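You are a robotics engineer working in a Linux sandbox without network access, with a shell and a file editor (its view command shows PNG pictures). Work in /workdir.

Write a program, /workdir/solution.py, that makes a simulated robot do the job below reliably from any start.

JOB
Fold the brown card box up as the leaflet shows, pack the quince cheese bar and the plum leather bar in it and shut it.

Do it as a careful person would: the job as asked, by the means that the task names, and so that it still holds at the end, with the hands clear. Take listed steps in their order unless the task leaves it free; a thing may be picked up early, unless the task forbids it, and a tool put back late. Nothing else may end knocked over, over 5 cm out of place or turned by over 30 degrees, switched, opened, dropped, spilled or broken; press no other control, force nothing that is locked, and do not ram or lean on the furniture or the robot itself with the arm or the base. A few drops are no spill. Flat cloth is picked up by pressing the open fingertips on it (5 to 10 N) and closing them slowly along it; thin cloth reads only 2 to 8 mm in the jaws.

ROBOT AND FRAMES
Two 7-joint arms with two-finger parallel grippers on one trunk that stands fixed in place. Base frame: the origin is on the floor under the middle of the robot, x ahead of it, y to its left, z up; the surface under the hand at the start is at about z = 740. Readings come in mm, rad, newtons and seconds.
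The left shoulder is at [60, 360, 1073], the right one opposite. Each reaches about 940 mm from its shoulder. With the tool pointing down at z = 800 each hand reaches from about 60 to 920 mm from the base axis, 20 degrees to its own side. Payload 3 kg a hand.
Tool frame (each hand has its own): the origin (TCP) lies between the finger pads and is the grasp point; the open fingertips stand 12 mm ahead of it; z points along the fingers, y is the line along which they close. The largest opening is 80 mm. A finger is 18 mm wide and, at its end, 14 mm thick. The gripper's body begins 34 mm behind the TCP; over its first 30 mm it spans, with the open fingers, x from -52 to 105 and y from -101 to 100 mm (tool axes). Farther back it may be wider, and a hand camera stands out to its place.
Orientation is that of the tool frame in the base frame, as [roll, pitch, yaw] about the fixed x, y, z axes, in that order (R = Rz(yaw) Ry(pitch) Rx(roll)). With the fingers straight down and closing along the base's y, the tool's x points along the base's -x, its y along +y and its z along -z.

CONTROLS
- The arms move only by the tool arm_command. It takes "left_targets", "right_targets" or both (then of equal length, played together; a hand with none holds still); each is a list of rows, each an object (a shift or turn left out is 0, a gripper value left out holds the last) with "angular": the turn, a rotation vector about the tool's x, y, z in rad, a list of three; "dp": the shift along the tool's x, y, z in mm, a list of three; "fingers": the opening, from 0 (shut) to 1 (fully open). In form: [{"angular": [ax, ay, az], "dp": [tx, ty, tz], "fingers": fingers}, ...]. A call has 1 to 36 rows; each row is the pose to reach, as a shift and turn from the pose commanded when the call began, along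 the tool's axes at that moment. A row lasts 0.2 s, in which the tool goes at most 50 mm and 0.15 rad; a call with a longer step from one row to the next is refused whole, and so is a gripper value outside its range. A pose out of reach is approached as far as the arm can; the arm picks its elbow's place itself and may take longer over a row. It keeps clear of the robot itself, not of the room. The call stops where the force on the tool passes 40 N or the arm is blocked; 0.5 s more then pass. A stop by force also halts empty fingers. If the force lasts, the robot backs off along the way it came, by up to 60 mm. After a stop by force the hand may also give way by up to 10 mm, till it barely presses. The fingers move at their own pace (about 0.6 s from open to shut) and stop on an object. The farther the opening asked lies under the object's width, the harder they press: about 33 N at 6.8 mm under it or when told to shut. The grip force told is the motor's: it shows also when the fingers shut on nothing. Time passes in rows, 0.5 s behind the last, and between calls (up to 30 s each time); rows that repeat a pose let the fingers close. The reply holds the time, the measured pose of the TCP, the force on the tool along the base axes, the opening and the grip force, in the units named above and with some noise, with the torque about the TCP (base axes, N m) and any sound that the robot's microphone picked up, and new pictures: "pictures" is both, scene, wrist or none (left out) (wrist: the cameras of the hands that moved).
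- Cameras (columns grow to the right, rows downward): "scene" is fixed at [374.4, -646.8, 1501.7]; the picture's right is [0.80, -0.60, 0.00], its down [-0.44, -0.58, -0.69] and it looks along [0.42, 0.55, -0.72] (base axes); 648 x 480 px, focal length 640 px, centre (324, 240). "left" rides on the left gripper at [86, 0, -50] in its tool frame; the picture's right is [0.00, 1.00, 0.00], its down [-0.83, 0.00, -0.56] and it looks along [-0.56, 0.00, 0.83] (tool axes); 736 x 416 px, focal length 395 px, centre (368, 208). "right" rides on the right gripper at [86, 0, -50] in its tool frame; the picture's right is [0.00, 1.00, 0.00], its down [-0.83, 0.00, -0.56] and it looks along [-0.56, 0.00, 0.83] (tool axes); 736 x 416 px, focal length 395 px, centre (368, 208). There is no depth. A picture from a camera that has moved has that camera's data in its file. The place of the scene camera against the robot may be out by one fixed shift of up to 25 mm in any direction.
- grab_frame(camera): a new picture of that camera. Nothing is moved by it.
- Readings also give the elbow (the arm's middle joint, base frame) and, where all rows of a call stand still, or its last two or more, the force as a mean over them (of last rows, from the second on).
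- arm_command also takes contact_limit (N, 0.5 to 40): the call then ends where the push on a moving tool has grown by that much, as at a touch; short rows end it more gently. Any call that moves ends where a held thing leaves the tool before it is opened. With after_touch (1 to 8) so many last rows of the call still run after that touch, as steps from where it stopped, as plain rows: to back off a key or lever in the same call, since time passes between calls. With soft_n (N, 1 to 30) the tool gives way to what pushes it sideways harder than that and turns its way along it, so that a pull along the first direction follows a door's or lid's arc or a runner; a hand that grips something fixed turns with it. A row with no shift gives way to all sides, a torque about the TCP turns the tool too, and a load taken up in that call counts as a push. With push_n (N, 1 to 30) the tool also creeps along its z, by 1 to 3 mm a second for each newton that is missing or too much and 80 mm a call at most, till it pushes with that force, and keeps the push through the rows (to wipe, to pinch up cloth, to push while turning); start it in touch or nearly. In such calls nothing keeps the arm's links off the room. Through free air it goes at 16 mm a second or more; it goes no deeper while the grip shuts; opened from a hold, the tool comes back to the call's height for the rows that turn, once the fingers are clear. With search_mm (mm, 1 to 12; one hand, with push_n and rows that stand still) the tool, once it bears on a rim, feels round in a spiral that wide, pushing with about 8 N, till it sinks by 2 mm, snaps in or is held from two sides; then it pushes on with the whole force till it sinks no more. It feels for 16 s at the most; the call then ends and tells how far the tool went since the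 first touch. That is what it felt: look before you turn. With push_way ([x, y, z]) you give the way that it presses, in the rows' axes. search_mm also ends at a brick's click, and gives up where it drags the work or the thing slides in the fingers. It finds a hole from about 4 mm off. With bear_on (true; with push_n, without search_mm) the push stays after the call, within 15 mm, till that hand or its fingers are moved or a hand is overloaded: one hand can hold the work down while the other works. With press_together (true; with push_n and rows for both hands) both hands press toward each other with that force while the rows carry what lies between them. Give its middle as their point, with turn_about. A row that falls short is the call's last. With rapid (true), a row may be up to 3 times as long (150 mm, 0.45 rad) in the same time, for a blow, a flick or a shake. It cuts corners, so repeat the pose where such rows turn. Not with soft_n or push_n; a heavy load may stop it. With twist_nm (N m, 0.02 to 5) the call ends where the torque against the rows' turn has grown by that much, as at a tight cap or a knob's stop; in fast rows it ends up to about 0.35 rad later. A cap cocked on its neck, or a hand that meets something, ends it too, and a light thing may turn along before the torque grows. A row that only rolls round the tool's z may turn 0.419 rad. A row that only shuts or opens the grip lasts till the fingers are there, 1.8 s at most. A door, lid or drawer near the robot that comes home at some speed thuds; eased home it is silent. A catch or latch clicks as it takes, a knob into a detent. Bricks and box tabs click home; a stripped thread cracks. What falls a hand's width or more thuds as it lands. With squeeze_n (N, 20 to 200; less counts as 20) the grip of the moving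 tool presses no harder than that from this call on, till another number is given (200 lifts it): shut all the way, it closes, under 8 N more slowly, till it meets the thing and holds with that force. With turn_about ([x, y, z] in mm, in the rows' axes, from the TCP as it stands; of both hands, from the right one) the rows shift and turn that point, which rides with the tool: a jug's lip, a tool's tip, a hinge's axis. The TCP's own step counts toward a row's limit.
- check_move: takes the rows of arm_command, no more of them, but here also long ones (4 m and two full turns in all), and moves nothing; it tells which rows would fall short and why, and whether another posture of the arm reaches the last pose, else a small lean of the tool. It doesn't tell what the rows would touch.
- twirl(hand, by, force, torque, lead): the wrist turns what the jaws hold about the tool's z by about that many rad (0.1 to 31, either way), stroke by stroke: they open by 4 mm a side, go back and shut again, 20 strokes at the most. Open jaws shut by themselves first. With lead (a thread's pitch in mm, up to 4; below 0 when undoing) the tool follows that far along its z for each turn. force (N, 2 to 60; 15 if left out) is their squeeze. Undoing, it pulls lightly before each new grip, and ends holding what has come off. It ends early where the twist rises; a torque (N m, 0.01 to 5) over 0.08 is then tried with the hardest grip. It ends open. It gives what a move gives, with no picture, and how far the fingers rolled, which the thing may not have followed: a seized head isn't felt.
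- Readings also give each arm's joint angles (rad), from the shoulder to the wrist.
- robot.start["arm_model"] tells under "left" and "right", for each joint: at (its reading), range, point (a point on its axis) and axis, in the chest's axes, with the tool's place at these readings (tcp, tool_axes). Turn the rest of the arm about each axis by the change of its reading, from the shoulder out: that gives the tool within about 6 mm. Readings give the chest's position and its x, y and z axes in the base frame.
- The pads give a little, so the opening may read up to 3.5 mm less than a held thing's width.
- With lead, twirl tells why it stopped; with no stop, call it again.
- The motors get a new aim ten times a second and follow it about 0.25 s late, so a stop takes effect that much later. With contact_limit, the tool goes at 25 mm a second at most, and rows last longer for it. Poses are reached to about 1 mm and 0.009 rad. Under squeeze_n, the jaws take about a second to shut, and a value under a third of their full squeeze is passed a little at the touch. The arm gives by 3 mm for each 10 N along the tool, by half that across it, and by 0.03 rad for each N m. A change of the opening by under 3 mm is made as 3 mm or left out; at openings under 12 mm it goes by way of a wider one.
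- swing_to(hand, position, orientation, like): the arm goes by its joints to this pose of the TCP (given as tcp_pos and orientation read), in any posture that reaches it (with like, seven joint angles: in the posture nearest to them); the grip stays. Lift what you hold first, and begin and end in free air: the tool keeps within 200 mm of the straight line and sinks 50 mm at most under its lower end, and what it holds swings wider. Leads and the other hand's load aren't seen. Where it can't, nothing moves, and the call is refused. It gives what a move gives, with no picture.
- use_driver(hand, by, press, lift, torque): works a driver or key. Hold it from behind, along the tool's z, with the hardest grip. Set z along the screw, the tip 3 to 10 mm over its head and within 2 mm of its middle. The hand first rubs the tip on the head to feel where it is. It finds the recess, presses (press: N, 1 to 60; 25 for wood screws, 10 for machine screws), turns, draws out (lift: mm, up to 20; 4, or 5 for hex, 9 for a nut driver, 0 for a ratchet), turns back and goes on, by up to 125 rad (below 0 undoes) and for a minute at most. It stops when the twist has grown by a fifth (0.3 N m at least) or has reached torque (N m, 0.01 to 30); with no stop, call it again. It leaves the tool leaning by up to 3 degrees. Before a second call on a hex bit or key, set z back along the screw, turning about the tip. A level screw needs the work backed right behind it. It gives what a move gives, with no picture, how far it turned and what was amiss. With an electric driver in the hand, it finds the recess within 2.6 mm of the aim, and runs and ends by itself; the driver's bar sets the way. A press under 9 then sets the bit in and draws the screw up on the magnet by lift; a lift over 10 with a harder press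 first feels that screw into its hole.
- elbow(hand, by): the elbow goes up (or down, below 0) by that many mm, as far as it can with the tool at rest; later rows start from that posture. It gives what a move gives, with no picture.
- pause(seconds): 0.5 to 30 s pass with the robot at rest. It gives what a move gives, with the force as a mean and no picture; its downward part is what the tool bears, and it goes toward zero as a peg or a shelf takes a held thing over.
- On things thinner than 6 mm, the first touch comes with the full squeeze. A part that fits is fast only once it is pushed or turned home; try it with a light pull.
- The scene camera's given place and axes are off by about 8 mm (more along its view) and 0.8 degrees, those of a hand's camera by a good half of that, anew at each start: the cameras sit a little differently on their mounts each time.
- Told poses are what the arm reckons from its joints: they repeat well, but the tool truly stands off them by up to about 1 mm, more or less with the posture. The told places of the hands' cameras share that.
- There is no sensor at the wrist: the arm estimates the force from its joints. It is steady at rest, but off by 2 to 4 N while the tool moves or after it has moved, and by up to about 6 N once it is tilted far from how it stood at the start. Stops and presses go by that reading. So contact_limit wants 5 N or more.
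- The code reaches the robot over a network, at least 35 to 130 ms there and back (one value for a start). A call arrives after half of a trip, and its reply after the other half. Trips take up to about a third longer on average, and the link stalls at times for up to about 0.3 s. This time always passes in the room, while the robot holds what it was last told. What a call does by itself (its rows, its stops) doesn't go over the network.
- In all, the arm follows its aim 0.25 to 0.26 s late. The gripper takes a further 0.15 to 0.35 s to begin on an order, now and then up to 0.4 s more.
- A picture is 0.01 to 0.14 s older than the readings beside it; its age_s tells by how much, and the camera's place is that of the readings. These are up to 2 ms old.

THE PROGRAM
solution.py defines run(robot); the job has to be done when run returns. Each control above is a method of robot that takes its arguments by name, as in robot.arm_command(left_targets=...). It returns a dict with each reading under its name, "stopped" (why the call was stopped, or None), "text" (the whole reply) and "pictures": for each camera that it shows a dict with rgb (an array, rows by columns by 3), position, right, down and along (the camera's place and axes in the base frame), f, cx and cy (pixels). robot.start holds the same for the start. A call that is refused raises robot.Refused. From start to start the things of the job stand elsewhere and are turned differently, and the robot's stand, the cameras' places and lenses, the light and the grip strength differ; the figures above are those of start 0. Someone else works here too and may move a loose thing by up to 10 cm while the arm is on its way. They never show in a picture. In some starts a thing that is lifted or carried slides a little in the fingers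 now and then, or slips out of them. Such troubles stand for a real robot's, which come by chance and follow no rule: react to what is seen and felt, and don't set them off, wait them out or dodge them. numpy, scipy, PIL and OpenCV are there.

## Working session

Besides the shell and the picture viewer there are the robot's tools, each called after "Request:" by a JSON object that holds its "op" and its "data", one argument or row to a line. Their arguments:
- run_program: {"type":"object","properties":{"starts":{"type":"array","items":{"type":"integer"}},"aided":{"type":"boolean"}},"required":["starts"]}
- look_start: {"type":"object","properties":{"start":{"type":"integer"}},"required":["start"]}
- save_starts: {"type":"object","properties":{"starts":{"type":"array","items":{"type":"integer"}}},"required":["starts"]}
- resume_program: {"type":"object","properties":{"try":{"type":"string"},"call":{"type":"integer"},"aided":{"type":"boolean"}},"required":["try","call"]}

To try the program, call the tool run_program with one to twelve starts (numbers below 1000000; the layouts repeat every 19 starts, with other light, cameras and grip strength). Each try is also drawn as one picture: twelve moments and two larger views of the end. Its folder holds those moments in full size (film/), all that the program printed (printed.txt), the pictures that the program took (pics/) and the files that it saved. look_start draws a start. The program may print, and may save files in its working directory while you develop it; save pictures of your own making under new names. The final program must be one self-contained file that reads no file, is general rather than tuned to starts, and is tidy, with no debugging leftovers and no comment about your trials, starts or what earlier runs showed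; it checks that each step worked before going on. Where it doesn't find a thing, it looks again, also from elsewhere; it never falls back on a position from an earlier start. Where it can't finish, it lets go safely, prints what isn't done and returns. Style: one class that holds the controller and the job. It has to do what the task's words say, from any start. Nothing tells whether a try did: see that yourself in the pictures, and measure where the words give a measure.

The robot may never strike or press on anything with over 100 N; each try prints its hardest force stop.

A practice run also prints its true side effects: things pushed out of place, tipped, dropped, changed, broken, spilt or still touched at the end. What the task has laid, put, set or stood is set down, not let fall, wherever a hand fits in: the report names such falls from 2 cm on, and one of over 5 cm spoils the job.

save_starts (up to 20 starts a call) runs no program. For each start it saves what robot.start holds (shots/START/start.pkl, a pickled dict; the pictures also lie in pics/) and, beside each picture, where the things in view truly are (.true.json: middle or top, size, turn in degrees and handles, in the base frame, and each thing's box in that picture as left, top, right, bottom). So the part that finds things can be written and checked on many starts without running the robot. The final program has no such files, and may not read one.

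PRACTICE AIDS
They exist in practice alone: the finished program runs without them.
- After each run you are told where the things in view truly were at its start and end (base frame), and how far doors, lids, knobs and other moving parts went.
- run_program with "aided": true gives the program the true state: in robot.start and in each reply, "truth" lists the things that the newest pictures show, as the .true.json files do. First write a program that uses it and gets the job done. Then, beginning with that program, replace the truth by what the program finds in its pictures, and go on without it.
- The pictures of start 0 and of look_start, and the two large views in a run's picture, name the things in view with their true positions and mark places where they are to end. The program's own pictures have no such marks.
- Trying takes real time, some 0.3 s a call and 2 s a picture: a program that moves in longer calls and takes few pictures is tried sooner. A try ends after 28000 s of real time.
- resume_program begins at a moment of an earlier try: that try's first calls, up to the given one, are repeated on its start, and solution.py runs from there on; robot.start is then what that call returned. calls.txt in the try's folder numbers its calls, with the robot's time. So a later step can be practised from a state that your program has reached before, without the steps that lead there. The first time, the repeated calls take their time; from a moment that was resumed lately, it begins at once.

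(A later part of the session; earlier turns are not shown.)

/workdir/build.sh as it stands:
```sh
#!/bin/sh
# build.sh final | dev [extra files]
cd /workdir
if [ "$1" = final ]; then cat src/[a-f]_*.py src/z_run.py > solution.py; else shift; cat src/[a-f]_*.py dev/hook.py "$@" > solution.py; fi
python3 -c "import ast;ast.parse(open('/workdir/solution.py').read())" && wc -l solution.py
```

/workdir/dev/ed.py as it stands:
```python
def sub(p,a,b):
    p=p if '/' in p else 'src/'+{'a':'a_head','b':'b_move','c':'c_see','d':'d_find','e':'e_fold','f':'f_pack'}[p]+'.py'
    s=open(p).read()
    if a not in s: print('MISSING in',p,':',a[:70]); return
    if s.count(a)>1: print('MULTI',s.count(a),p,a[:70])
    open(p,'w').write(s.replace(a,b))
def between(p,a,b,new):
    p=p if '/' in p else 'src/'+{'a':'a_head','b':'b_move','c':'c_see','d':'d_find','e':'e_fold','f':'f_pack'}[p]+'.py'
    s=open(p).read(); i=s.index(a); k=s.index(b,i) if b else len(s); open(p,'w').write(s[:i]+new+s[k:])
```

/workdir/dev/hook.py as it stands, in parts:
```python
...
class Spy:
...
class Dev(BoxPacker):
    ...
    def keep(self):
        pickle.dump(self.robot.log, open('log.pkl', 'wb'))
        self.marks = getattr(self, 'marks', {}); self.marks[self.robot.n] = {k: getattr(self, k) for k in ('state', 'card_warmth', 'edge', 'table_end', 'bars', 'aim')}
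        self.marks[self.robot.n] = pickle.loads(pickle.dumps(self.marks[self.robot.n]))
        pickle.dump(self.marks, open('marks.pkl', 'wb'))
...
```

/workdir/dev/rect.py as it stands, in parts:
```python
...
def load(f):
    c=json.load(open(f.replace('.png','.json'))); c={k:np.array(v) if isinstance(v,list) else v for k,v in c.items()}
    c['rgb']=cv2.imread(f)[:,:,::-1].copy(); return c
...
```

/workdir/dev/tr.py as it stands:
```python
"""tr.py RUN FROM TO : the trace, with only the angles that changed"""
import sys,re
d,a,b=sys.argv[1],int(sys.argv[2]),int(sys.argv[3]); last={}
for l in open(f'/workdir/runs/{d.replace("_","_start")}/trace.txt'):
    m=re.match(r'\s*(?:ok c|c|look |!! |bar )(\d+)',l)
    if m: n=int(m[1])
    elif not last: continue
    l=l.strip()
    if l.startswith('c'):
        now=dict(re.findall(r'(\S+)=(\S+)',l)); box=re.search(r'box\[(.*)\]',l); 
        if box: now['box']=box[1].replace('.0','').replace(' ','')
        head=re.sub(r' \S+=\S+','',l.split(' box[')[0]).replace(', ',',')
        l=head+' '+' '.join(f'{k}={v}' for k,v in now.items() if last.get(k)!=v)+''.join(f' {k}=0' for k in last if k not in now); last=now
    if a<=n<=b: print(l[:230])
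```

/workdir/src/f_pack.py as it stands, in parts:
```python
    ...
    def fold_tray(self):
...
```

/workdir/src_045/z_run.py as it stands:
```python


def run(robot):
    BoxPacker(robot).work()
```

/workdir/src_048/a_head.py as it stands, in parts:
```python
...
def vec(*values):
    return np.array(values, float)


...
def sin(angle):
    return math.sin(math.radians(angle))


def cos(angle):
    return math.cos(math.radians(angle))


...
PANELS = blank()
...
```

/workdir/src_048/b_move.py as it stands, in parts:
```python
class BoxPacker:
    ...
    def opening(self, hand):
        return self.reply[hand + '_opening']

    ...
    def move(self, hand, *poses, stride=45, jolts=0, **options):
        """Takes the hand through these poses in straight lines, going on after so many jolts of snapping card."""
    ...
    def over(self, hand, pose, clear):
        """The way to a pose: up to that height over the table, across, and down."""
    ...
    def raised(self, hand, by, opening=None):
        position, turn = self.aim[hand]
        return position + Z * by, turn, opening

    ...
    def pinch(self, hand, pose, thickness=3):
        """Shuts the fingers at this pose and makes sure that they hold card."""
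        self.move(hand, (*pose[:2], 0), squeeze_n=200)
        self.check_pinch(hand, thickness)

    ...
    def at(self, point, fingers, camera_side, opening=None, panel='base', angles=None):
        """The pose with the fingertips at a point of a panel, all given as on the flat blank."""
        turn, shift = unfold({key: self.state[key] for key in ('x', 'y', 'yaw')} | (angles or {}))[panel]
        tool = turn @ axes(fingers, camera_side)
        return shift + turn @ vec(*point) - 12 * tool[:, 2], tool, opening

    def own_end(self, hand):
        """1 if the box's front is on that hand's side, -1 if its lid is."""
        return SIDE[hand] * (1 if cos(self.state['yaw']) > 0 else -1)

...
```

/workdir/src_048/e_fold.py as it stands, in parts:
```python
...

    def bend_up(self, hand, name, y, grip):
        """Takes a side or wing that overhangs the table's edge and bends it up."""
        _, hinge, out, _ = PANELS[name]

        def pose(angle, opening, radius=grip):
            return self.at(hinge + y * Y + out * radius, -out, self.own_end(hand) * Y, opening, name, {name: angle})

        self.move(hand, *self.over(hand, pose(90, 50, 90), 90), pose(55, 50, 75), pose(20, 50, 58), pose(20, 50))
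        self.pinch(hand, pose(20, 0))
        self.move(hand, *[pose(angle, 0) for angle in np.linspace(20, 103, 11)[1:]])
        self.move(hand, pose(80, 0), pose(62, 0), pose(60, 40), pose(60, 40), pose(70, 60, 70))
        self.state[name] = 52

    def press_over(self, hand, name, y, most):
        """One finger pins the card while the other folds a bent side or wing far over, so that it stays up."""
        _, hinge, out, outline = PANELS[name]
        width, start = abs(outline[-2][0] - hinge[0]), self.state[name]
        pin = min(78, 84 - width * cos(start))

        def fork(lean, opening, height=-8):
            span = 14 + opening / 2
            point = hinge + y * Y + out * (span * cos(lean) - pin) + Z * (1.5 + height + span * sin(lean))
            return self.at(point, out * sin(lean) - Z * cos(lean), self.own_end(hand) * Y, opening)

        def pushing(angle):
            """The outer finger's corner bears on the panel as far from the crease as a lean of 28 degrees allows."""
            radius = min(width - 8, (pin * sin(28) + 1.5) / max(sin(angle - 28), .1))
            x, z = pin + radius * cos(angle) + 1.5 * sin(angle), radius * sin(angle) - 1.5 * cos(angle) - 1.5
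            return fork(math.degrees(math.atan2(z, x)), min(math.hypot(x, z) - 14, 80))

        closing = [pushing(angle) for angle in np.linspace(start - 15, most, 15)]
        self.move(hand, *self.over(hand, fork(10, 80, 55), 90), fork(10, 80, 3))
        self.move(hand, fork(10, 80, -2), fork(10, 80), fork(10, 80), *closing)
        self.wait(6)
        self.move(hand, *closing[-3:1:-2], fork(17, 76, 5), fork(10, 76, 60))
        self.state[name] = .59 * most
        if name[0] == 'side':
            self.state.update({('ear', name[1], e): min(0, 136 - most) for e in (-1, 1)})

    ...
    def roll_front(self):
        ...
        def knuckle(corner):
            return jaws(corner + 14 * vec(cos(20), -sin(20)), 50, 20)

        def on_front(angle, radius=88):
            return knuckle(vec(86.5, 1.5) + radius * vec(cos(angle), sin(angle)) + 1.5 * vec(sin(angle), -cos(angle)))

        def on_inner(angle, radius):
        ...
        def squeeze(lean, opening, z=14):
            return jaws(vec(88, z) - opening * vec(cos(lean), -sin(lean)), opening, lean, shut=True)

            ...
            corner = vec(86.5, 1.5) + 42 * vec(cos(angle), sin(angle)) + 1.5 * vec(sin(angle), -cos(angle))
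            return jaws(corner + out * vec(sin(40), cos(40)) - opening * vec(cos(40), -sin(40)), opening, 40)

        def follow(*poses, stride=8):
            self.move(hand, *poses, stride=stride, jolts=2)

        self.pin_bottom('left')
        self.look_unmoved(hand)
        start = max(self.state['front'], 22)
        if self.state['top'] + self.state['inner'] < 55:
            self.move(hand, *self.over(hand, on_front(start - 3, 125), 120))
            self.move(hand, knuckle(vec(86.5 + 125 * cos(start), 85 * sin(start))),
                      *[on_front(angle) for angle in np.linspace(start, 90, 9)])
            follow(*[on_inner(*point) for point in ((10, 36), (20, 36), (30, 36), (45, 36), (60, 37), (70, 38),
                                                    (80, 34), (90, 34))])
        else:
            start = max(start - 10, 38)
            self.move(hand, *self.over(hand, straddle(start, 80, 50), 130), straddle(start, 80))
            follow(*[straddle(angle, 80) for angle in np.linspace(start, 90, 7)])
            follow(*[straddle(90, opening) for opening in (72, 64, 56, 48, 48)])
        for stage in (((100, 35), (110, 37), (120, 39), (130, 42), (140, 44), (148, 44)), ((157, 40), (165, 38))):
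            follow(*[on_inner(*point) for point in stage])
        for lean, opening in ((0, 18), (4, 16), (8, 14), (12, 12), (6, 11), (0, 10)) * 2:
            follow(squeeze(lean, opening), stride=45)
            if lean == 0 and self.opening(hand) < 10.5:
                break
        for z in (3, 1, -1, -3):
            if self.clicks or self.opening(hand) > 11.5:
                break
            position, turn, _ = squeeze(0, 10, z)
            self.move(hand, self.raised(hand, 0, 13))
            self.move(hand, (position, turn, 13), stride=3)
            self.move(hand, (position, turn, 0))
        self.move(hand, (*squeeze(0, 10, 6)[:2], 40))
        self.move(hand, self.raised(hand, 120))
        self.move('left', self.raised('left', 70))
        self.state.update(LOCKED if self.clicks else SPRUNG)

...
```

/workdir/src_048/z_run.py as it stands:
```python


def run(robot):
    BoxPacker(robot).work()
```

```bash
cd /workdir; for r in 192 213 236 256 276 296 338 358 378 398; do echo == $r; n=$(grep -m1 "a side bent" runs/048_start$r/loud.txt | sed 's/ok c\([0-9]*\).*/\1/'); python3 dev/tr.py 048_$r $((n-8)) $n | cut -c1-150; done
```

```text
== 192
c96 t178 r[609,-170,778] o80.0 F[-2,-2,-2] q0.5/-0.6/0.6  box=614,-138,742,176
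c97 t180 r[572,-240,970] o80.0 F[-2,0,-1] q0.8/-0.1/0.8  
look 98 r t180 sh0.95 (92 -139 -3.8) s-=-1 err x1.9 y-0.6 yaw0.2 s--0.8
c99 t185 r[492,-131,752] o49.9 F[0,-2,0] q0.2/-2.4/1.3  
c100 t186 r[493,-132,753] o2.7 F[1,-3,1] q0.2/-2.4/1.3 s-=19.1 box=616,-138,742,176
c101 t189 r[532,-134,775] o2.7 F[-2,-1,0] q0.7/-0.5/0.7 s-=102.4
c102 t192 r[496,-132,818] o59.7 F[-1,-1,-1] q0.0/-1.2/0.2 s-=50.4 box=615,-138,742,176
c103 t194 r[580,-241,970] o79.6 F[-1,-2,0] q0.2/-0.0/0.8 
look 104 r t194 sh0.95 (94 -139 -3.8) s-=51 err x2.9 y-0.8 yaw0.2 s-0.9
ok c104 t194 a side bent | s-=50
== 213
c57 t102 r[607,-170,778] o80.0 F[1,-1,0] q0.4/-0.4/0.5  box=616,-141,742,174
c58 t105 r[570,-241,970] o80.0 F[0,0,1] q0.5/-0.0/0.8  
look 59 r t105 sh0.91 (94 -141 -5.7) s-=-1 err x0.1 y0.1 yaw0.3 s--1.1
c60 t109 r[493,-129,753] o49.9 F[2,0,1] q0.0/-2.3/1.2  
c61 t110 r[493,-130,753] o2.7 F[2,-1,1] q0.0/-2.3/1.2 s-=18.8 box=618,-142,742,174
c62 t114 r[532,-133,777] o2.7 F[-1,0,5] q0.6/-0.4/0.7 s-=102.2 box=616,-140,741,174
c63 t117 r[496,-131,818] o60.1 F[0,0,2] q-0.1/-1.2/0.1 s-=51.1 box=614,-142,742,174
c64 t119 r[576,-242,970] o80.0 F[-1,1,-1] q0.1/-0.0/0.8 
look 65 r t119 sh0.90 (93 -142 -5.9) s-=51 err x1.5 y0.1 yaw0.1 s-0.0
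ok c65 t119 a side bent | s-=51
== 236
c49 t84 r[606,-170,778] o80.0 F[1,0,-1] q0.2/-0.2/0.5  box=617,-139,741,176
c50 t87 r[571,-241,970] o80.0 F[2,-1,2] q0.3/-0.0/0.8  
look 51 r t87 sh0.86 (95 -138 -4.2) s-=2 err x0.0 y0.9 yaw-0.2 s-2.5
c52 t91 r[494,-128,754] o49.9 F[0,0,0] q-0.3/-2.3/1.0  
c53 t93 r[494,-128,754] o3.0 F[1,-1,1] q-0.3/-2.3/1.0 s-=17.8 box=619,-140,742,175
c54 t96 r[534,-132,777] o2.9 F[0,-1,5] q0.7/-0.5/0.7 s-=102.3 box=618,-140,741,176
c55 t99 r[497,-129,818] o60.4 F[1,1,0] q0.0/-1.2/0.2 s-=50.0 box=618,-141,742,175
c56 t101 r[579,-240,970] o80.0 F[1,-1,1] q0.2/-0.0/0.8 
look 57 r t101 sh0.87 (97 -140 -4.5) s-=48 err x1.0 y0.6 yaw0.5 s--1.6
ok c57 t101 a side bent | s-=50
== 256
c67 t127 r[607,-169,778] o79.9 F[0,0,-1] q0.4/-0.5/0.5  box=616,-142,742,174
c68 t129 r[570,-242,970] o79.9 F[-1,-1,-1] q0.6/-0.1/0.8  
look 69 r t129 sh0.93 (92 -142 -6.5) s-=-0 err x-1.5 y-0.5 yaw-0.5 s--0.2
c70 t133 r[492,-128,754] o50.0 F[0,2,-3] q0.0/-2.3/1.2  
c71 t135 r[492,-128,754] o3.0 F[0,2,-2] q0.0/-2.3/1.2 s-=18.9 box=618,-143,742,173
c72 t138 r[532,-132,778] o3.0 F[0,0,7] q0.6/-0.4/0.7 s-=102.2 box=615,-143,741,173
c73 t140 r[495,-128,818] o59.6 F[1,0,-2] q-0.0/-1.2/0.2 s-=50.2 box=616,-144,742,173
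c74 t143 r[573,-243,970] o79.5 F[0,0,-1] q0.1/-0.0/0.8 
look 75 r t143 sh0.93 (93 -144 -7.6) s-=50 err x-1.3 y-0.4 yaw-0.6 s--0.1
ok c75 t143 a side bent | s-=50
== 276
c57 t113 r[608,-170,778] o80.1 F[-1,0,2] q0.0/-0.0/0.5  box=612,-135,742,178
c58 t115 r[570,-242,970] o80.1 F[-1,1,1] q0.1/0.0/0.8  
look 59 r t115 sh0.89 (92 -136 -0.8) s-=2 err x3.2 y-1.1 yaw1.2 s-1.9
c60 t120 r[492,-134,753] o50.1 F[-1,4,4] q0.0/-2.4/1.2  
c61 t121 r[492,-134,754] o2.8 F[0,4,3] q0.0/-2.4/1.2 s-=19.1 box=614,-135,742,178
c62 t124 r[531,-135,775] o2.8 F[-3,-1,1] q0.6/-0.4/0.7 s-=102.2 box=615,-134,742,179
c63 t127 r[496,-134,818] o59.6 F[0,1,1] q-0.2/-1.2/0.1 s-=49.9 box=614,-134,742,179
c64 t130 r[583,-240,970] o79.5 F[-1,0,1] q-0.0/0.0/0.8 
look 65 r t130 sh0.89 (95 -135 -0.2) s-=48 err x3.8 y-1.4 yaw0.8 s--1.9 BAD
ok c65 t130 a side bent | s-=50
== 296
c55 t106 r[606,-170,778] o80.0 F[-1,0,1] q0.2/-0.2/0.5  box=615,-136,742,177
c56 t108 r[568,-240,970] o80.0 F[-2,1,0] q0.2/-0.0/0.8  
look 57 r t108 sh0.88 (94 -137 -3.8) s-=5 err x-0.4 y-1.2 yaw-0.8 s-5.1
c58 t112 r[491,-130,754] o50.0 F[-2,3,-1] q-0.4/-2.3/1.0  
c59 t114 r[491,-130,754] o2.8 F[-2,2,-1] q-0.4/-2.2/1.0 s-=18.5 box=616,-137,742,176
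c60 t117 r[531,-132,777] o2.8 F[-2,0,3] q0.7/-0.5/0.7 s-=102.3 box=615,-137,741,176
c61 t120 r[495,-130,818] o60.4 F[-2,0,-3] q0.0/-1.2/0.2 s-=49.9 box=616,-138,742,176
c62 t122 r[578,-240,970] o80.0 F[0,2,0] q0.2/-0.0/0.8 
look 63 r t122 sh0.86 (95 -139 -4.3) s-=47 err x0.0 y-1.3 yaw-0.3 s--2.9
ok c63 t122 a side bent | s-=50
== 338
c51 t93 r[603,-170,779] o79.9 F[0,-4,0] q0.3/-0.3/0.5  
c52 t95 r[568,-241,970] o79.9 F[-2,0,-1] q0.4/-0.0/0.8  
look 53 r t95 sh0.93 (95 -139 -4.1) s-=2 err x-1.2 y-0.9 yaw-0.1 s-1.9
c54 t100 r[493,-131,753] o50.0 F[-6,0,-6] q-0.2/-2.3/1.1  
c55 t101 r[493,-131,753] o2.9 F[-6,-1,-4] q-0.2/-2.3/1.1 s-=18.2 box=619,-138,742,176
c56 t104 r[534,-133,777] o2.9 F[-1,0,8] q0.5/-0.3/0.7 s-=101.7 box=618,-138,741,176
c57 t107 r[496,-131,819] o60.1 F[-1,-1,-2] q-0.4/-1.0/0.0 s-=49.7 box=616,-140,742,176
c58 t110 r[578,-240,971] o79.9 F[0,-2,0] q-0.2/0.0/0.8 
look 59 r t110 sh0.91 (94 -141 -4.5) s-=49 err x-1.1 y-0.9 yaw-0.5 s--0.9
ok c59 t110 a side bent | s-=50
== 358
look 76 r t137 sh0.91 (95 -138 -3.3) s-=3 err x-2.1 y-2.9 yaw-0.3 s-2.6
c77 t142 r[492,-130,754] o49.9 F[0,2,-1] q-0.1/-2.3/1.1  
c78 t143 r[492,-130,754] o2.9 F[0,2,-1] q-0.1/-2.3/1.1 s-=18.8 box=619,-136,742,177
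c79 t147 r[534,-132,779] o2.9 F[-3,2,10] q0.5/-0.3/0.7 s-=102.1 box=617,-136,741,177
!! 80 stopped in row 6 (right hand): the force on the tool passed its limit at 40 N (the readings are from after the stop); the commanded pose is now 
c80 t149 r[514,-131,778] o2.9 F[0,1,0] q-0.5/-1.2/-0.1 s-=69.0 box=619,-137,742,177
c81 t150 r[513,-132,778] o39.8 F[0,1,-1] q-0.5/-1.2/-0.1 s-=50.2 box=619,-138,742,177
c82 t151 r[492,-130,833] o39.8 F[0,0,0] q-0.3/-1.1/0.1 
c83 t154 r[578,-241,970] o79.8 F[1,1,0] q-0.2/0.0/0.8 
look 84 r t154 sh0.90 (98 -140 -3.9) s-=49 err x-1.3 y-2.1 yaw-0.9 s--1.7
ok c84 t154 a side bent | s-=50
== 378
c49 t86 r[656,-170,778] o80.0 F[2,3,0] q0.2/-0.3/0.6  box=664,-141,742,175
c50 t88 r[619,-241,970] o80.0 F[2,2,0] q0.3/-0.1/0.9  
look 51 r t88 sh0.96 (92 -140 -4.5) s-=-1 err x-0.6 y1.4 yaw0.5 s--1.0
c52 t92 r[541,-130,753] o49.9 F[0,-2,5] q-0.4/-2.3/1.0  
c53 t94 r[541,-131,753] o2.9 F[0,-2,6] q-0.4/-2.3/1.0 s-=18.7 box=666,-141,742,176
c54 t98 r[581,-134,776] o2.9 F[-2,-1,4] q0.7/-0.5/0.8 s-=102.4 box=664,-141,741,176
c55 t100 r[545,-131,818] o59.5 F[2,0,2] q0.1/-1.1/0.2 s-=49.9 box=666,-141,742,176
c56 t103 r[625,-241,970] o79.5 F[1,1,1] q0.4/-0.1/0.9 
look 57 r t103 sh0.98 (96 -140 -4.4) s-=50 err x0.7 y1.2 yaw-0.4 s-0.1
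ok c57 t103 a side bent | s-=50
== 398
look 51 r t89 sh0.92 (94 -141 -4.9) s-=2 err x1.2 y0.5 yaw0.1 s-1.9
c52 t93 r[494,-130,753] o50.0 F[-2,3,0] q-0.2/-2.3/1.1  
c53 t95 r[494,-130,753] o2.8 F[-1,3,0] q-0.2/-2.3/1.1 s-=18.7 box=617,-142,742,175
c54 t98 r[533,-134,775] o2.8 F[0,-2,1] q0.5/-0.3/0.7 s-=102.2
!! 55 stopped in row 6 (right hand): the force on the tool passed its limit at 40 N (the readings are from after the stop); the commanded pose is now 
c55 t100 r[514,-133,774] o2.8 F[0,2,-1] q-0.5/-1.3/-0.0 s-=68.5 box=617,-143,742,175
c56 t101 r[514,-133,774] o39.8 F[0,1,-1] q-0.5/-1.3/-0.0 s-=50.8 box=618,-143,742,175
c57 t102 r[492,-130,829] o39.8 F[0,0,-1] q-0.3/-1.1/0.1 
c58 t104 r[578,-242,969] o79.8 F[0,-1,-1] q-0.2/0.0/0.8 
look 59 r t104 sh0.92 (97 -142 -5.2) s-=50 err x0.8 y0.5 yaw-0.2 s--1.1
ok c59 t104 a side bent | s-=51
```

```bash
cd /workdir; grep -h "out of reach\|swing" runs/048_start*/loud.txt | cut -c1-150 | sort | uniq -c | sort -rn | head -20; for r in 213 276 358; do for k in "a side bent" "front wall raised" "flap bent" "a wing bent"; do for n in $(grep "$k" runs/048_start$r/loud.txt | sed 's/ok c\([0-9]*\).*/\1/'); do echo "== $r $k $n: $(python3 dev/tr.py 048_$r $((n-9)) $n | grep '^c' | sed 's/.* q/q/; s/ .*//' | tr '\n' ' ')"; done; done; done
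```

```text
      1   !! 98 swing right
      1   !! 96 right hand out of reach, approached as far as the arm can: row 2 (row 2: joint 6 at its end (1 is at the shoulder); short by 2.0 mm and 0.07 r
      1   !! 92 swing right
      1   !! 88 right hand out of reach, approached as far as the arm can: row 2 (row 2: joint 6 at its end (1 is at the shoulder); short by 2.0 mm and 0.052 
      1   !! 84 swing right
      1   !! 80 right hand out of reach, approached as far as the arm can: row 2 (row 2: joint 6 at its end (1 is at the shoulder); short by 2.0 mm and 0.105 
      1   !! 76 swing right
      1   !! 73 swing right
      1   !! 72 right hand out of reach, approached as far as the arm can: row 2 (row 2: joint 6 at its end (1 is at the shoulder); short by 3.0 mm and 0.105 
      1   !! 413 swing left
      1   !! 382 swing left
      1   !! 373 swing left
      1   !! 368 swing left
      1   !! 366 swing left
      1   !! 365 swing left
      1   !! 360 swing left
      1   !! 100 swing right
== 213 a side bent 65: q0.3/-0.5/0.5 q0.4/-0.4/0.5 q0.5/-0.0/0.8 q0.0/-2.3/1.2 q0.0/-2.3/1.2 q0.6/-0.4/0.7 q-0.1/-1.2/0.1 q0.1/-0.0/0.8 
== 213 a side bent 93: q-0.5/0.6/0.8 q-0.5/0.5/0.9 q-0.3/0.0/0.8 q0.1/-2.6/1.3 q0.1/-2.6/1.3 q0.8/-0.6/0.8 q0.3/-1.5/0.2 q0.4/-0.0/0.8 
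== 213 front wall raised 174: q0.2/-0.0/0.8 q-0.0/-2.5/1.7 q-0.0/-2.5/1.7 q-0.1/-2.4/1.6 c170 q-0.1/-2.4/1.6 q0.1/-0.0/0.5 q0.0/-0.0/0.8 
== 213 flap bent 242: q0.0/-0.0/0.8 q-0.1/-2.4/1.7 q-0.1/-2.4/1.7 q-0.3/-2.3/1.5 c238 q-0.2/-2.3/1.6 q-0.1/0.0/0.5 q-0.1/0.0/0.8 
== 213 a wing bent 257: q0.1/-0.1/0.6 q0.1/-0.1/0.7 q-0.0/0.0/0.8 q0.0/-2.4/1.2 q0.0/-2.4/1.2 q0.6/-0.4/0.7 q-0.1/-1.2/0.1 q0.1/-0.0/0.8 
== 213 a wing bent 286: q-0.0/0.0/0.5 q-0.0/-0.0/0.6 q-0.2/0.0/0.8 q0.1/-2.5/1.2 q0.1/-2.5/1.2 q0.6/-0.4/0.7 q-0.3/-1.2/0.0 q-0.1/0.0/0.8 
== 276 a side bent 65: q0.0/-0.0/0.4 q0.0/-0.0/0.5 q0.1/0.0/0.8 q0.0/-2.4/1.2 q0.0/-2.4/1.2 q0.6/-0.4/0.7 q-0.2/-1.2/0.1 q-0.0/0.0/0.8 
== 276 a side bent 93: q-0.6/0.6/0.8 q-0.6/0.6/0.9 q-0.4/0.0/0.8 q0.1/-2.6/1.3 q0.1/-2.6/1.3 q0.6/-0.4/0.7 q-0.2/-1.4/0.0 q-0.0/0.0/0.8 
== 276 front wall raised 167: q-0.1/0.0/0.8 q-0.2/-2.4/1.6 q-0.2/-2.4/1.6 q-0.3/-2.3/1.5 c163 q-0.3/-2.3/1.5 q0.0/-0.0/0.5 q-0.0/-0.0/0.8 
== 276 flap bent 236: q-0.0/0.0/0.8 q-0.1/-2.4/1.6 q-0.1/-2.4/1.6 q-0.3/-2.2/1.5 c232 q-0.3/-2.3/1.5 q-0.2/0.0/0.5 q-0.2/0.0/0.8 
== 276 a wing bent 251: q0.0/-0.0/0.6 q0.0/-0.0/0.7 q-0.1/0.0/0.8 q0.0/-2.4/1.2 q0.0/-2.4/1.2 q0.6/-0.4/0.7 q-0.0/-1.2/0.2 q0.2/-0.0/0.8 
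== 276 a wing bent 280: q0.1/-0.1/0.5 q0.1/-0.1/0.6 q-0.0/0.0/0.8 q0.1/-2.5/1.3 q0.1/-2.5/1.3 q0.6/-0.4/0.7 q-0.3/-1.2/0.0 q-0.1/0.0/0.8 
== 358 a side bent 84: q0.4/-0.0/0.8 q-0.1/-2.3/1.1 q-0.1/-2.3/1.1 q0.5/-0.3/0.7 q-0.5/-1.2/-0.1 q-0.5/-1.2/-0.1 q-0.3/-1.1/0.1 q-0.2/0.0/0.8 
== 358 a side bent 128: q-0.3/0.0/0.8 q0.2/-2.6/1.3 q0.2/-2.6/1.3 q0.5/-0.4/0.7 q-0.3/-1.2/-0.1 q-0.3/-1.2/-0.1 q-0.1/-1.0/0.1 q0.0/0.0/0.8 
== 358 front wall raised 202: q-0.1/0.0/0.8 q-0.1/-2.3/1.6 q-0.1/-2.3/1.6 q-0.3/-2.2/1.5 c198 q-0.2/-2.3/1.6 q-0.1/0.0/0.5 q-0.2/0.0/0.8 
== 358 flap bent 266: q0.0/-0.0/0.8 q-0.1/-2.4/1.7 q-0.1/-2.4/1.7 q-0.3/-2.3/1.5 c262 q-0.2/-2.4/1.6 q-0.1/0.0/0.5 q-0.1/0.0/0.8 
== 358 a wing bent 281: q0.1/-0.1/0.6 q0.1/-0.1/0.7 q-0.0/-0.0/0.8 q-0.1/-2.4/1.1 q-0.1/-2.4/1.1 q0.5/-0.4/0.7 q-0.3/-1.0/0.1 q-0.1/0.0/0.8 
== 358 a wing bent 315: q-0.0/-0.0/0.5 q-0.0/-0.0/0.6 q-0.2/0.0/0.8 q0.1/-2.5/1.2 q0.1/-2.5/1.3 q0.6/-0.4/0.7 q-0.3/-1.2/0.0 q-0.1/0.0/0.8 
```

```bash
cd /workdir; python3 dev/tr.py 048_316 209 246 | cut -c1-220; echo; cat runs/048_start192/loud.txt | cut -c1-160
```

```text
look 209 r t477 sh0.93 (67 -59 -179.8) front=28 err x0.7 y-1.1 yaw0.2 front-0.5
ok c209 t477 front wall raised | front=28
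c210 t479 r[589,-188,970] o79.6 F[1,-1,1] q0.1/-0.0/0.8 
look 211 r t479 sh0.89 (67 -59 -179.8) front=29 top=-0 inner=-1 err x0.6 y-0.9 yaw0.2 front0.3 top-0.4 inner-1.5
c212 t482 l[588,70,969] o80.0 F[0,2,0] q0.2/-0.1/0.9 
look 213 l t482 sh0.94 (66 -60 -179.7)  err x0.3 y-1.7 yaw0.3
c214 t485 l[587,18,766] o19.9 F[-1,1,-1] q0.4/0.3/0.3 
c215 t486 l[587,18,757] o19.7 F[-4,3,8] q0.3/0.3/0.3 e--=84.2 s-=86.4 box=587,-58,741,0
look 216 r t486 sh0.94 (67 -59 -179.8)  err x0.9 y-1.1 yaw0.2
c217 t491 r[588,-300,792] o49.6 F[1,-1,0] q0.1/0.6/0.5 e--=84.1
!! 218 stopped in row 4 (left hand): the force on the tool passed its limit at 40 N (the readings are from after the stop); the commanded pose is now the measured one
c218 t492 r[588,-270,781] o49.6 F[0,-2,0] q0.2/0.6/0.5 e--=84.2 e-+=83.8 s-=86.9 e+-=83.9 front=28.6 e++=83.8 box=589,-57,741,0
c219 t493 l[588,18,757] o19.9 F[-2,3,10] q0.3/0.3/0.3 e--=84.4 e+-=84.1 front=28.5 s+=87.3
c220 t494 r[588,-292,836] o49.6 F[1,-2,0] q0.1/0.6/0.6 s-=87.0 s+=87.4
c221 t495 l[587,39,808] o19.9 F[0,1,-2] q0.4/0.3/0.4 e--=84.2 e+-=84.0 front=28.4 s+=87.5 box=589,-57,742,0
c222 t499 l[600,420,999] o80.0 F[0,1,-1] q0.1/-0.0/0.9 
c223 t503 r[589,-190,970] o79.6 F[0,-2,-1] q0.2/-0.0/0.8 
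look 224 r t503 sh0.90 (68 -58 -179.9) front=29 top=1 inner=-0 err x0.4 y-1.0 yaw0.1 front0.3 top-0.1 inner-1.7
c225 t507 l[588,70,970] o80.0 F[-1,1,-1] q0.4/-0.1/0.9 
look 226 l t507 sh0.95 (68 -59 -179.8)  err x0.2 y-1.7 yaw0.2
c227 t509 l[589,19,766] o19.9 F[1,0,0] q0.5/0.1/0.3 
c228 t511 l[589,18,757] o20.2 F[-4,1,8] q0.4/0.0/0.3 e--=84.3 s-=87.1 e+-=84.1 s+=87.7 box=589,-57,741,0
look 229 r t511 sh0.95 (68 -58 -179.9)  err x0.3 y-1.2 yaw0.1
c230 t515 r[591,-299,793] o49.6 F[0,-3,1] q0.1/0.6/0.5 e--=84.2 s-=87.2 e+-=84.2 s+=87.9
c231 t518 r[590,-187,828] o49.4 F[1,-5,0] q0.2/0.6/0.5 inner=5.0 e-+=89.0 s-=87.1 top=5.9 e+-=84.6 front=84.5 e++=89.1 box=589,-57,742,0
c232 t521 r[590,-130,799] o42.8 F[0,-4,4] q0.2/0.6/0.4 e--=84.1 inner=11.1 e-+=90.4 s-=88.6 top=74.8 e+-=84.0 front=90.5 s+=88.6 e++=90.2 box=590,-56,741,0
c233 t523 r[590,-128,767] o33.0 F[1,1,4] q-0.1/0.2/0.4 inner=48.7 e-+=89.9 s-=90.0 top=97.3 front=90.4 s+=90.0 e++=89.9
c234 t524 r[590,-134,767] o21.8 F[0,3,2] q-0.1/0.2/0.4 inner=68.1 e-+=89.5 s-=89.4 top=92.6 front=88.7 e++=89.5 box=590,-57,742,0
c235 t526 r[590,-138,767] o14.7 F[0,-4,4] q-0.2/0.2/0.4 inner=98.9 e-+=90.0 s-=88.9 top=71.7 front=90.5 s+=89.9 e++=90.0 box=589,-57,741,0
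c236 t528 r[590,-140,767] o10.9 F[-2,-2,4] q-0.1/0.3/0.4 inner=106.2 e-+=89.6 s-=88.3 top=70.2 front=89.6 s+=89.8 e++=89.6 box=590,-57,741,0
c237 t528 r[590,-141,767] o10.7 F[3,1,0] q-0.0/0.3/0.4 inner=109.6 top=70.5 front=89.9
c238 t529 r[590,-141,767] o12.0 F[1,5,0] q0.0/0.4/0.4 inner=110.0 top=70.1 box=589,-58,741,0
c239 t530 r[590,-142,766] o10.3 F[0,2,2] q-0.1/0.3/0.4 inner=104.3 s-=88.5 top=76.0 front=89.7
!! 240 heard: click, click
c240 t531 r[590,-142,766] o9.4 F[1,1,0] q-0.2/0.2/0.4 inner=100.2 s-=88.7 top=80.2 front=89.6
c241 t532 r[590,-142,758] o40.3 F[1,0,0] q-0.2/0.2/0.4 inner=96.4 s-=88.8 top=82.7 front=89.4
c242 t533 r[589,-141,878] o40.3 F[-1,0,0] q-0.2/0.1/0.7 
c243 t534 l[588,19,822] o19.9 F[0,0,-2] q0.5/0.1/0.4 box=589,-58,742,0
c244 t538 l[601,420,999] o80.0 F[0,3,-1] q0.3/-0.0/0.9 
c245 t542 r[590,-187,970] o80.0 F[2,-2,-1] q-0.1/0.0/0.8 
look 246 r t542 sh0.94 (69 -58 -179.8) front=89 top=47 inner=26 err x0.7 y-0.2 yaw0.2 front-0.2 top-35.5 inner-70.7 BAD
ok c246 t542 front wall locked | front=89 top=83 inner=96 s-=89 e-+=90 s+=90 e++=90

survey t57 edge 524 end 400 err 1.6 -0.6 -0.2
  !! 32 stopped in row 5 (left hand): the held thing left the tool; the commanded pose is now the measured one
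  !! 60 stopped in row 8 (left hand): the held thing left the tool; the commanded pose is now the measured one
  !! 69 stopped in row 5 (left hand): the held thing left the tool; the commanded pose is now the measured one
ok c104 t194 a side bent | s-=50
ok c124 t241 a side stand | s-=86 e-+=-11 e--=-11
ok c139 t277 a side bent | s+=51
ok c152 t314 a side stand | s+=89 e++=-22 e+-=-22
ok c180 t372 ears are not folded in | e-+=84 e++=84
ok c202 t422 ears are not folded in | e--=84 e+-=84
ok c220 t458 front wall raised | front=28
  !! 229 stopped in row 4 (left hand): the force on the tool passed its limit at 40 N (the readings are from after the stop); the commanded pose is now the meas
  !! 244 stopped in row 6 (left hand): the force on the tool passed its limit at 40 N (the readings are from after the stop); the commanded pose is now the meas
  !! 245 stopped in row 1 (right hand): the held thing left the tool; the commanded pose is now the measured one
  !! 247 stopped in row 2 (right hand): the held thing left the tool; the commanded pose is now the measured one
  !! 256 heard: click, click
  !! 257 stopped in row 1 (right hand): the force on the tool passed its limit at 40 N (the readings are from after the stop); the commanded pose is now the mea
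  look 263 r t524 sh0.98 (71 -54 179.8) front=89 top=50 inner=55 err x2.6 y0.0 yaw-0.2 front0.1 top-33.3 inner-40.8 BAD
ok c263 t524 front wall locked | front=89 top=83 inner=96 s-=89 e-+=90 s+=90 e++=90
ok c274 t548 back wall raised | back=31
ok c288 t581 lid lie flat | back=0
ok c305 t615 flap bent | back=3 flap=47
ok c320 t643 a wing bent | w+=50
ok c333 t679 a wing stand | w+=93
ok c349 t717 a wing bent | w-=50
ok c362 t753 a wing stand | w-=93
ok c364 t755 box ready for packing | 
  !! 372 stopped in row 6 (left hand): the held thing left the tool; the commanded pose is now the measured one
ok c392 t794 box ready for packing | 
  look 422 r t850 sh0.98 (93 192 -0.3)  err x3.5 y0.8 yaw-0.3 BAD
ok c440 t886 box shut | back=88 lid=91 flap=89 e--=90 e+-=90
```

```bash
cd /workdir; cat > /tmp/e2.py <<'EOF'
exec(open('dev/ed.py').read())
between('e','    def bend_up(','    def press_over(','''    def bend_up(self, hand, name, y, grip):
        """Takes a side or wing that overhangs the table's edge and bends it up; a slanted grip keeps the wrist bent."""
        _, hinge, out, _ = PANELS[name]
        aside = self.own_end(hand) * Y

        def pose(angle, opening, radius=grip):
            return self.at(hinge + y * Y + out * radius, aside * sin(12) - out * cos(12), aside, opening, name, {name: angle})

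        self.move(hand, *self.over(hand, pose(90, 50, 90), 90), pose(55, 50, 75), pose(20, 50, 58), pose(20, 50))
        self.pinch(hand, pose(20, 0))
        self.move(hand, *[pose(angle, 0) for angle in np.linspace(20, 103, 14)[1:]], jolts=1)
        self.move(hand, *[pose(angle, 0) for angle in range(97, 61, -5)], pose(60, 40), pose(60, 40), pose(70, 60, 70), jolts=1)
        self.state[name] = 52

''')
sub('e','''fork(10, 80), fork(10, 80), *closing)''','''fork(10, 80), fork(10, 80), *[pose for pose in closing for _ in range(2)])''')
sub('e','''        def on_front(angle, radius=88):
            return knuckle(vec(86.5, 1.5) + radius * vec(cos(angle), sin(angle)) + 1.5 * vec(sin(angle), -cos(angle)))
''','''        def on_front(angle, gap=0):
            """While the wall is low, its end rests on the finger's back and must not have to slide there."""
            end = vec(86.5 + gap, 1.5) + 99.8 * vec(cos(angle), sin(angle)) + 1.5 * vec(sin(angle), -cos(angle))
            return knuckle(end - 11.8 * vec(cos(max(angle, 70)), sin(max(angle, 70))))
''')
sub('e','''        start = max(self.state['front'], 22)
        if self.state['top'] + self.state['inner'] < 55:
            self.move(hand, *self.over(hand, on_front(start - 3, 125), 120))
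            self.move(hand, knuckle(vec(86.5 + 125 * cos(start), 85 * sin(start))),
                      *[on_front(angle) for angle in np.linspace(start, 90, 9)])
''','''        if self.state['top'] + self.state['inner'] < 55:
            self.move(hand, *self.over(hand, on_front(30, 30), 120), on_front(25, 22))
            follow(*[on_front(angle) for angle in np.linspace(25, 90, 11)], stride=12)
''')
sub('e','''            start = max(start - 10, 38)
''','''            start = max(self.state['front'] - 10, 38)
''')
sub('e','''        for stage in (((100, 35), (110, 37), (120, 39), (130, 42), (140, 44), (148, 44)), ((157, 40), (165, 38))):
''','''        for stage in (((100, 35), (110, 37), (120, 39), (130, 42), (135, 43), (140, 44), (144, 44), (148, 44)),
                      ((157, 40), (165, 38))):
''')
sub('e','''            self.move(hand, (position, turn, 13), stride=3)
            self.move(hand, (position, turn, 0))
        self.move(hand, (*squeeze(0, 10, 6)[:2], 40))
''','''            self.move(hand, (position, turn, 13), stride=3)
            if not self.clicks:
                self.move(hand, (position, turn, 0))
        follow((*squeeze(0, 10, 6)[:2], 40), stride=45)
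''')
EOF
python3 /tmp/e2.py; ./build.sh dev; python3 dev/dry.py 0 520 2>&1 | tail -40 | cut -c1-170; python3 dev/tr.py 048_192 243 263 | cut -c1-200; grep -n "click" runs/048_start236/loud.txt
```

```text
1182 solution.py
   [fake call 4]  right LIMIT j7 [0.8, 0.64, -0.32, 1.28, 0.2, 1.25, 2.05] < find_everything survey survey hover
   [fake call 60]  right LOW 8 hand < step step <lambda> press_over
   [fake call 78]  right LIMIT j2 [2.1, 1.65, -0.81, 2.59, 0.54, -0.39, -0.02] < step step <lambda> bend_up
   [fake call 79]  right LIMIT j2 [2.1, 1.65, -0.81, 2.59, 0.54, -0.39, -0.02] < step <lambda> bend_up pinch
   [fake call 86]  right LOW 8 hand < step step <lambda> press_over
   [fake call 161]  GAP 24 cam-hand row 7 < step <lambda> roll_front follow
   [fake call 162]  GAP 27 cam-hand row 0 < step <lambda> roll_front follow
   [fake call 163]  GAP 30 cam-hand row 0 < step <lambda> roll_front follow
   [fake call 164]  GAP 35 cam-hand row 0 < step <lambda> roll_front follow
   [fake call 167]  GAP 34 cam-hand row 0 < step step rest hover
   [fake call 175]  left LIMIT j2 [-1.04, 1.64, 1.3, 2.19, 0.25, 0.45, -0.5] < fold_lid step step crease_back
   [fake call 185]  left LIMIT j7 [0.4, 0.46, 0.07, 2.1, -0.05, 0.59, 2.06] < fold_lid step step lay_lid_down
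   [fake call 186]  left LIMIT j7 [0.37, 0.63, 0.05, 2.09, -0.07, 0.42, 2.03] < fold_lid step step lay_lid_down
   [fake call 187]  left LIMIT j7 [0.38, 0.64, 0.05, 2.09, -0.07, 0.41, 2.03] < fold_lid step step lay_lid_down
   [fake call 188]  left LIMIT j7 [0.35, 0.35, 0.07, 2.14, -0.04, 0.66, 2.01] < fold_lid step step lay_lid_down
   [fake call 245]  right LIMIT j2 [2.16, 1.7, -0.91, 2.56, 0.25, -0.31, 0.23] < step step <lambda> bend_up
   [fake call 246]  right LIMIT j2 [2.16, 1.7, -0.91, 2.56, 0.25, -0.31, 0.23] < step <lambda> bend_up pinch
The box is folded, packed and shut.
robot s 710.1999999999999 calls 327 cpu 31.618883031
c243 t500 r[594,-127,801] o44.1 F[-2,-5,9] q0.2/0.6/0.4 s-=86.8 e--=83.5 e-+=95.3 front=90.7 inner=11.8 top=71.0 s+=87.3 e++=93.8 e+-=83.6 box=592,-55,741,0
!! 244 stopped in row 6 (left hand): the force on the tool passed its limit at 40 N (the readings are from after the stop); the commanded pose is now the measured one
c244 t501 r[594,-125,775] o33.9 F[-1,1,0] q-0.1/0.4/0.4 s-=90.6 e-+=92.2 front=90.5 inner=39.6 top=97.0 s+=90.6 e++=92.2 e+-=83.5 box=591,-51,742,0
!! 245 stopped in row 1 (right hand): the held thing left the tool; the commanded pose is now the measured one
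c245 t502 l[593,23,757] o19.9 F[1,1,2] q0.5/-0.0/0.3 s-=90.5 e--=83.4 e-+=91.6 front=90.2 inner=38.5 top=96.7 e++=91.6 e+-=83.4 box=592,-52,741,0
c246 t503 l[592,23,757] o19.9 F[0,2,10] q0.5/-0.0/0.3 e-+=90.8 front=90.1 inner=37.9 e++=90.8
!! 247 stopped in row 2 (right hand): the held thing left the tool; the commanded pose is now the measured one
c247 t504 r[594,-127,768] o33.1 F[-1,1,3] q-0.2/0.3/0.5 e-+=89.7 inner=46.5 top=97.5 e++=89.7 box=592,-54,741,0
c248 t505 l[592,23,757] o19.9 F[-2,3,10] q0.5/-0.0/0.3 e-+=89.6 front=90.0 e++=89.6
c249 t506 r[593,-127,766] o33.1 F[0,1,4] q-0.2/0.3/0.5 inner=48.7 top=97.8
c250 t507 r[593,-133,765] o23.0 F[-2,4,3] q-0.2/0.3/0.5 s-=89.8 e-+=89.5 front=88.7 inner=65.0 top=94.7 s+=90.5 box=592,-55,741,0
c251 t508 r[593,-135,766] o17.2 F[-2,-2,3] q-0.2/0.3/0.5 s-=88.6 e-+=89.8 front=90.3 inner=91.7 top=75.6 e++=89.8 box=592,-55,742,0
c252 t510 r[593,-139,766] o9.4 F[0,-1,3] q-0.1/0.3/0.4 s-=88.4 e-+=89.6 front=89.9 inner=108.6 top=71.6 s+=90.4 e++=89.6 box=592,-54,741,0
c253 t511 r[593,-139,766] o10.5 F[2,1,2] q-0.1/0.4/0.4 inner=109.4 top=70.7 s+=90.3
c254 t512 r[593,-139,766] o11.7 F[1,3,1] q0.0/0.5/0.4 inner=110.5 top=69.6
c255 t512 r[593,-139,766] o10.1 F[0,2,0] q-0.1/0.3/0.4 s-=88.6 front=89.6 inner=102.4 top=77.9 box=592,-55,741,0
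!! 256 heard: click, click
c256 t513 r[592,-139,766] o9.4 F[-2,-3,2] q-0.2/0.3/0.5 s-=88.9 e-+=89.8 front=90.2 inner=99.7 top=80.8 e++=89.8
!! 257 stopped in row 1 (right hand): the force on the tool passed its limit at 40 N (the readings are from after the stop); the commanded pose is now the measured one
c257 t514 r[592,-138,758] o40.6 F[-1,1,1] q-0.2/0.3/0.5 e-+=89.6 front=89.4 inner=95.8 top=83.3 e++=89.6 box=592,-55,742,0
c258 t515 l[593,22,757] o19.9 F[0,0,10] q0.5/-0.0/0.3 box=593,-55,741,0
c259 t516 r[592,-138,818] o40.6 F[0,-2,0] q-0.2/0.2/0.6 
c260 t517 l[591,42,808] o19.9 F[1,-1,-1] q0.5/-0.0/0.4 box=592,-54,741,0
c261 t520 l[599,420,1000] o80.0 F[0,-1,1] q0.5/-0.0/0.9 
c262 t524 r[594,-184,970] o80.0 F[-1,0,0] q-0.1/0.0/0.8 
look 263 r t524 sh0.98 (71 -54 179.8) front=89 top=50 inner=55 err x2.6 y0.0 yaw-0.2 front0.1 top-33.3 inner-40.8 BAD
ok c263 t524 front wall locked | front=89 top=83 inner=96 s-=89 e-+=90 s+=90 e++=90
10:  !! 193 heard: click, click
```

```bash
cd /workdir; grep -H "heard" runs/04[1-8]_start*/loud.txt | sed 's/runs\///; s/\/loud.txt//' | cut -c1-90; python3 dev/tr.py 048_236 186 198 | cut -c1-200
```

```text
045_start0:  !! 200 heard: click, click
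045_start1:  !! 196 heard: click, click
045_start13:  !! 209 heard: click, click
045_start14:  !! 196 heard: click, click
045_start3:  !! 193 heard: click, click
045_start5:  !! 196 heard: click, click
045_start6:  !! 192 heard: click, click
045_start7:  !! 269 heard: thud
046_start7:  !! 18 heard: click, click
047_start7:  !! 19 heard: click, click
048_start192:  !! 256 heard: click, click
048_start213:  !! 194 heard: click, click
048_start236:  !! 193 heard: click, click
048_start256:  !! 205 heard: click, click
048_start276:  !! 187 heard: click, click
048_start296:  !! 196 heard: click, click
048_start316:  !! 240 heard: click, click
048_start338:  !! 189 heard: click, click
048_start358:  !! 217 heard: click, click
048_start378:  !! 192 heard: click, click
048_start398:  !! 204 heard: click, click
c186 t390 r[591,-137,767] o21.0 F[1,3,4] q-0.1/0.2/0.4 s-=90.4 e-+=89.5 top=89.2 inner=73.0 e++=89.5 box=591,-59,742,0
c187 t392 r[590,-139,766] o17.2 F[2,4,3] q-0.0/0.2/0.4 top=80.4 inner=86.5 s+=90.3 box=591,-59,741,0
c188 t393 r[590,-141,766] o14.8 F[2,4,2] q0.0/0.3/0.4 e-+=89.6 front=88.9 top=75.5 inner=94.6 e++=89.6
c189 t394 r[590,-143,766] o14.4 F[3,5,2] q0.1/0.3/0.4 front=89.2 top=71.8 inner=101.1 box=590,-60,741,0
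c190 t395 r[590,-142,766] o12.6 F[1,4,2] q-0.0/0.2/0.4 front=89.3 top=71.3 inner=102.2
c191 t396 r[591,-143,767] o9.3 F[-2,1,7] q-0.1/0.1/0.4 s-=90.2 front=89.9 top=71.4 inner=108.7 e+-=83.4 box=591,-60,741,0
c192 t398 r[590,-143,767] o13.3 F[2,1,2] q-0.1/0.1/0.4 front=89.6 top=75.8 inner=103.1
!! 193 heard: click, click
c193 t399 r[591,-142,758] o13.3 F[1,2,7] q-0.1/0.1/0.4 front=89.5 top=81.2 inner=97.9
!! 194 stopped in row 1 (left hand): the force on the tool passed its limit at 40 N (the readings are from after the stop); the commanded pose is now the measured one
c194 t400 r[591,-143,758] o9.4 F[1,0,2] q-0.1/0.1/0.4 e--=83.6 front=90.0 top=82.2 inner=98.3 e+-=82.4 box=591,-60,742,0
c195 t401 l[590,17,757] o20.6 F[3,-4,12] q0.3/0.4/0.3 front=89.9 box=591,-59,742,0
c196 t403 r[591,-143,758] o40.4 F[1,0,2] q-0.1/0.1/0.4 front=89.5 top=81.8 inner=97.3 box=591,-59,741,0
c197 t404 r[590,-142,818] o40.4 F[1,0,2] q-0.1/0.1/0.5 
c198 t405 l[589,40,808] o20.2 F[3,1,2] q0.3/0.4/0.4 box=590,-59,741,0
```

```bash
cd /workdir; cat > /tmp/e3.py <<'EOF'
exec(open('dev/ed.py').read())
sub('e','''            if self.clicks or self.opening(hand) > 11.5:
''','''            if self.clicks > 1 or self.opening(hand) > 11.5:
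''')
sub('e','''            if not self.clicks:
                self.move(hand, (position, turn, 0))
        follow((*squeeze(0, 10, 6)[:2], 40), stride=45)
''','''            if self.clicks < 2:
                self.move(hand, (position, turn, 0))
        self.move(hand, self.raised(hand, 0, 40))
''')
EOF
python3 /tmp/e3.py
python3 - <<'EOF'
import pickle,base64
L=pickle.load(open('/workdir/runs/048_start316/log.pkl','rb'))
e=[x for x in L if x['n']==69][0]
print(e['edge'],e['warmth'],e['reply']['time_s'])
m={'state':e['state'],'card_warmth':e['warmth'],'edge':e['edge'][0],'table_end':e['edge'][1],'bars':{}}
open('/workdir/dev/x1.py','w').write(f'''
import base64
def run(robot):
    j = Dev(Spy(robot))
    for k, v in pickle.loads(base64.b64decode({base64.b64encode(pickle.dumps(m))!r})).items(): setattr(j, k, v)
    try: j.fold_tray()
    except (Hitch, Stuck) as e: print(e)
    finally: j.keep()
''')
EOF
./build.sh dev dev/x1.py; sed -n 66,72p runs/048_start316/calls.txt | cut -c1-100
```

```text
(521.0, 500.0) {'left': np.float32(0.1404601), 'right': np.float32(0.1263523)} 137.0
1190 solution.py
66 133.8 s arm_command
67 134.8 s arm_command
68 137.0 s arm_command
69 137.2 s grab_frame
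70 141.8 s arm_command
71 143.4 s arm_command
72 144.6 s arm_command
```

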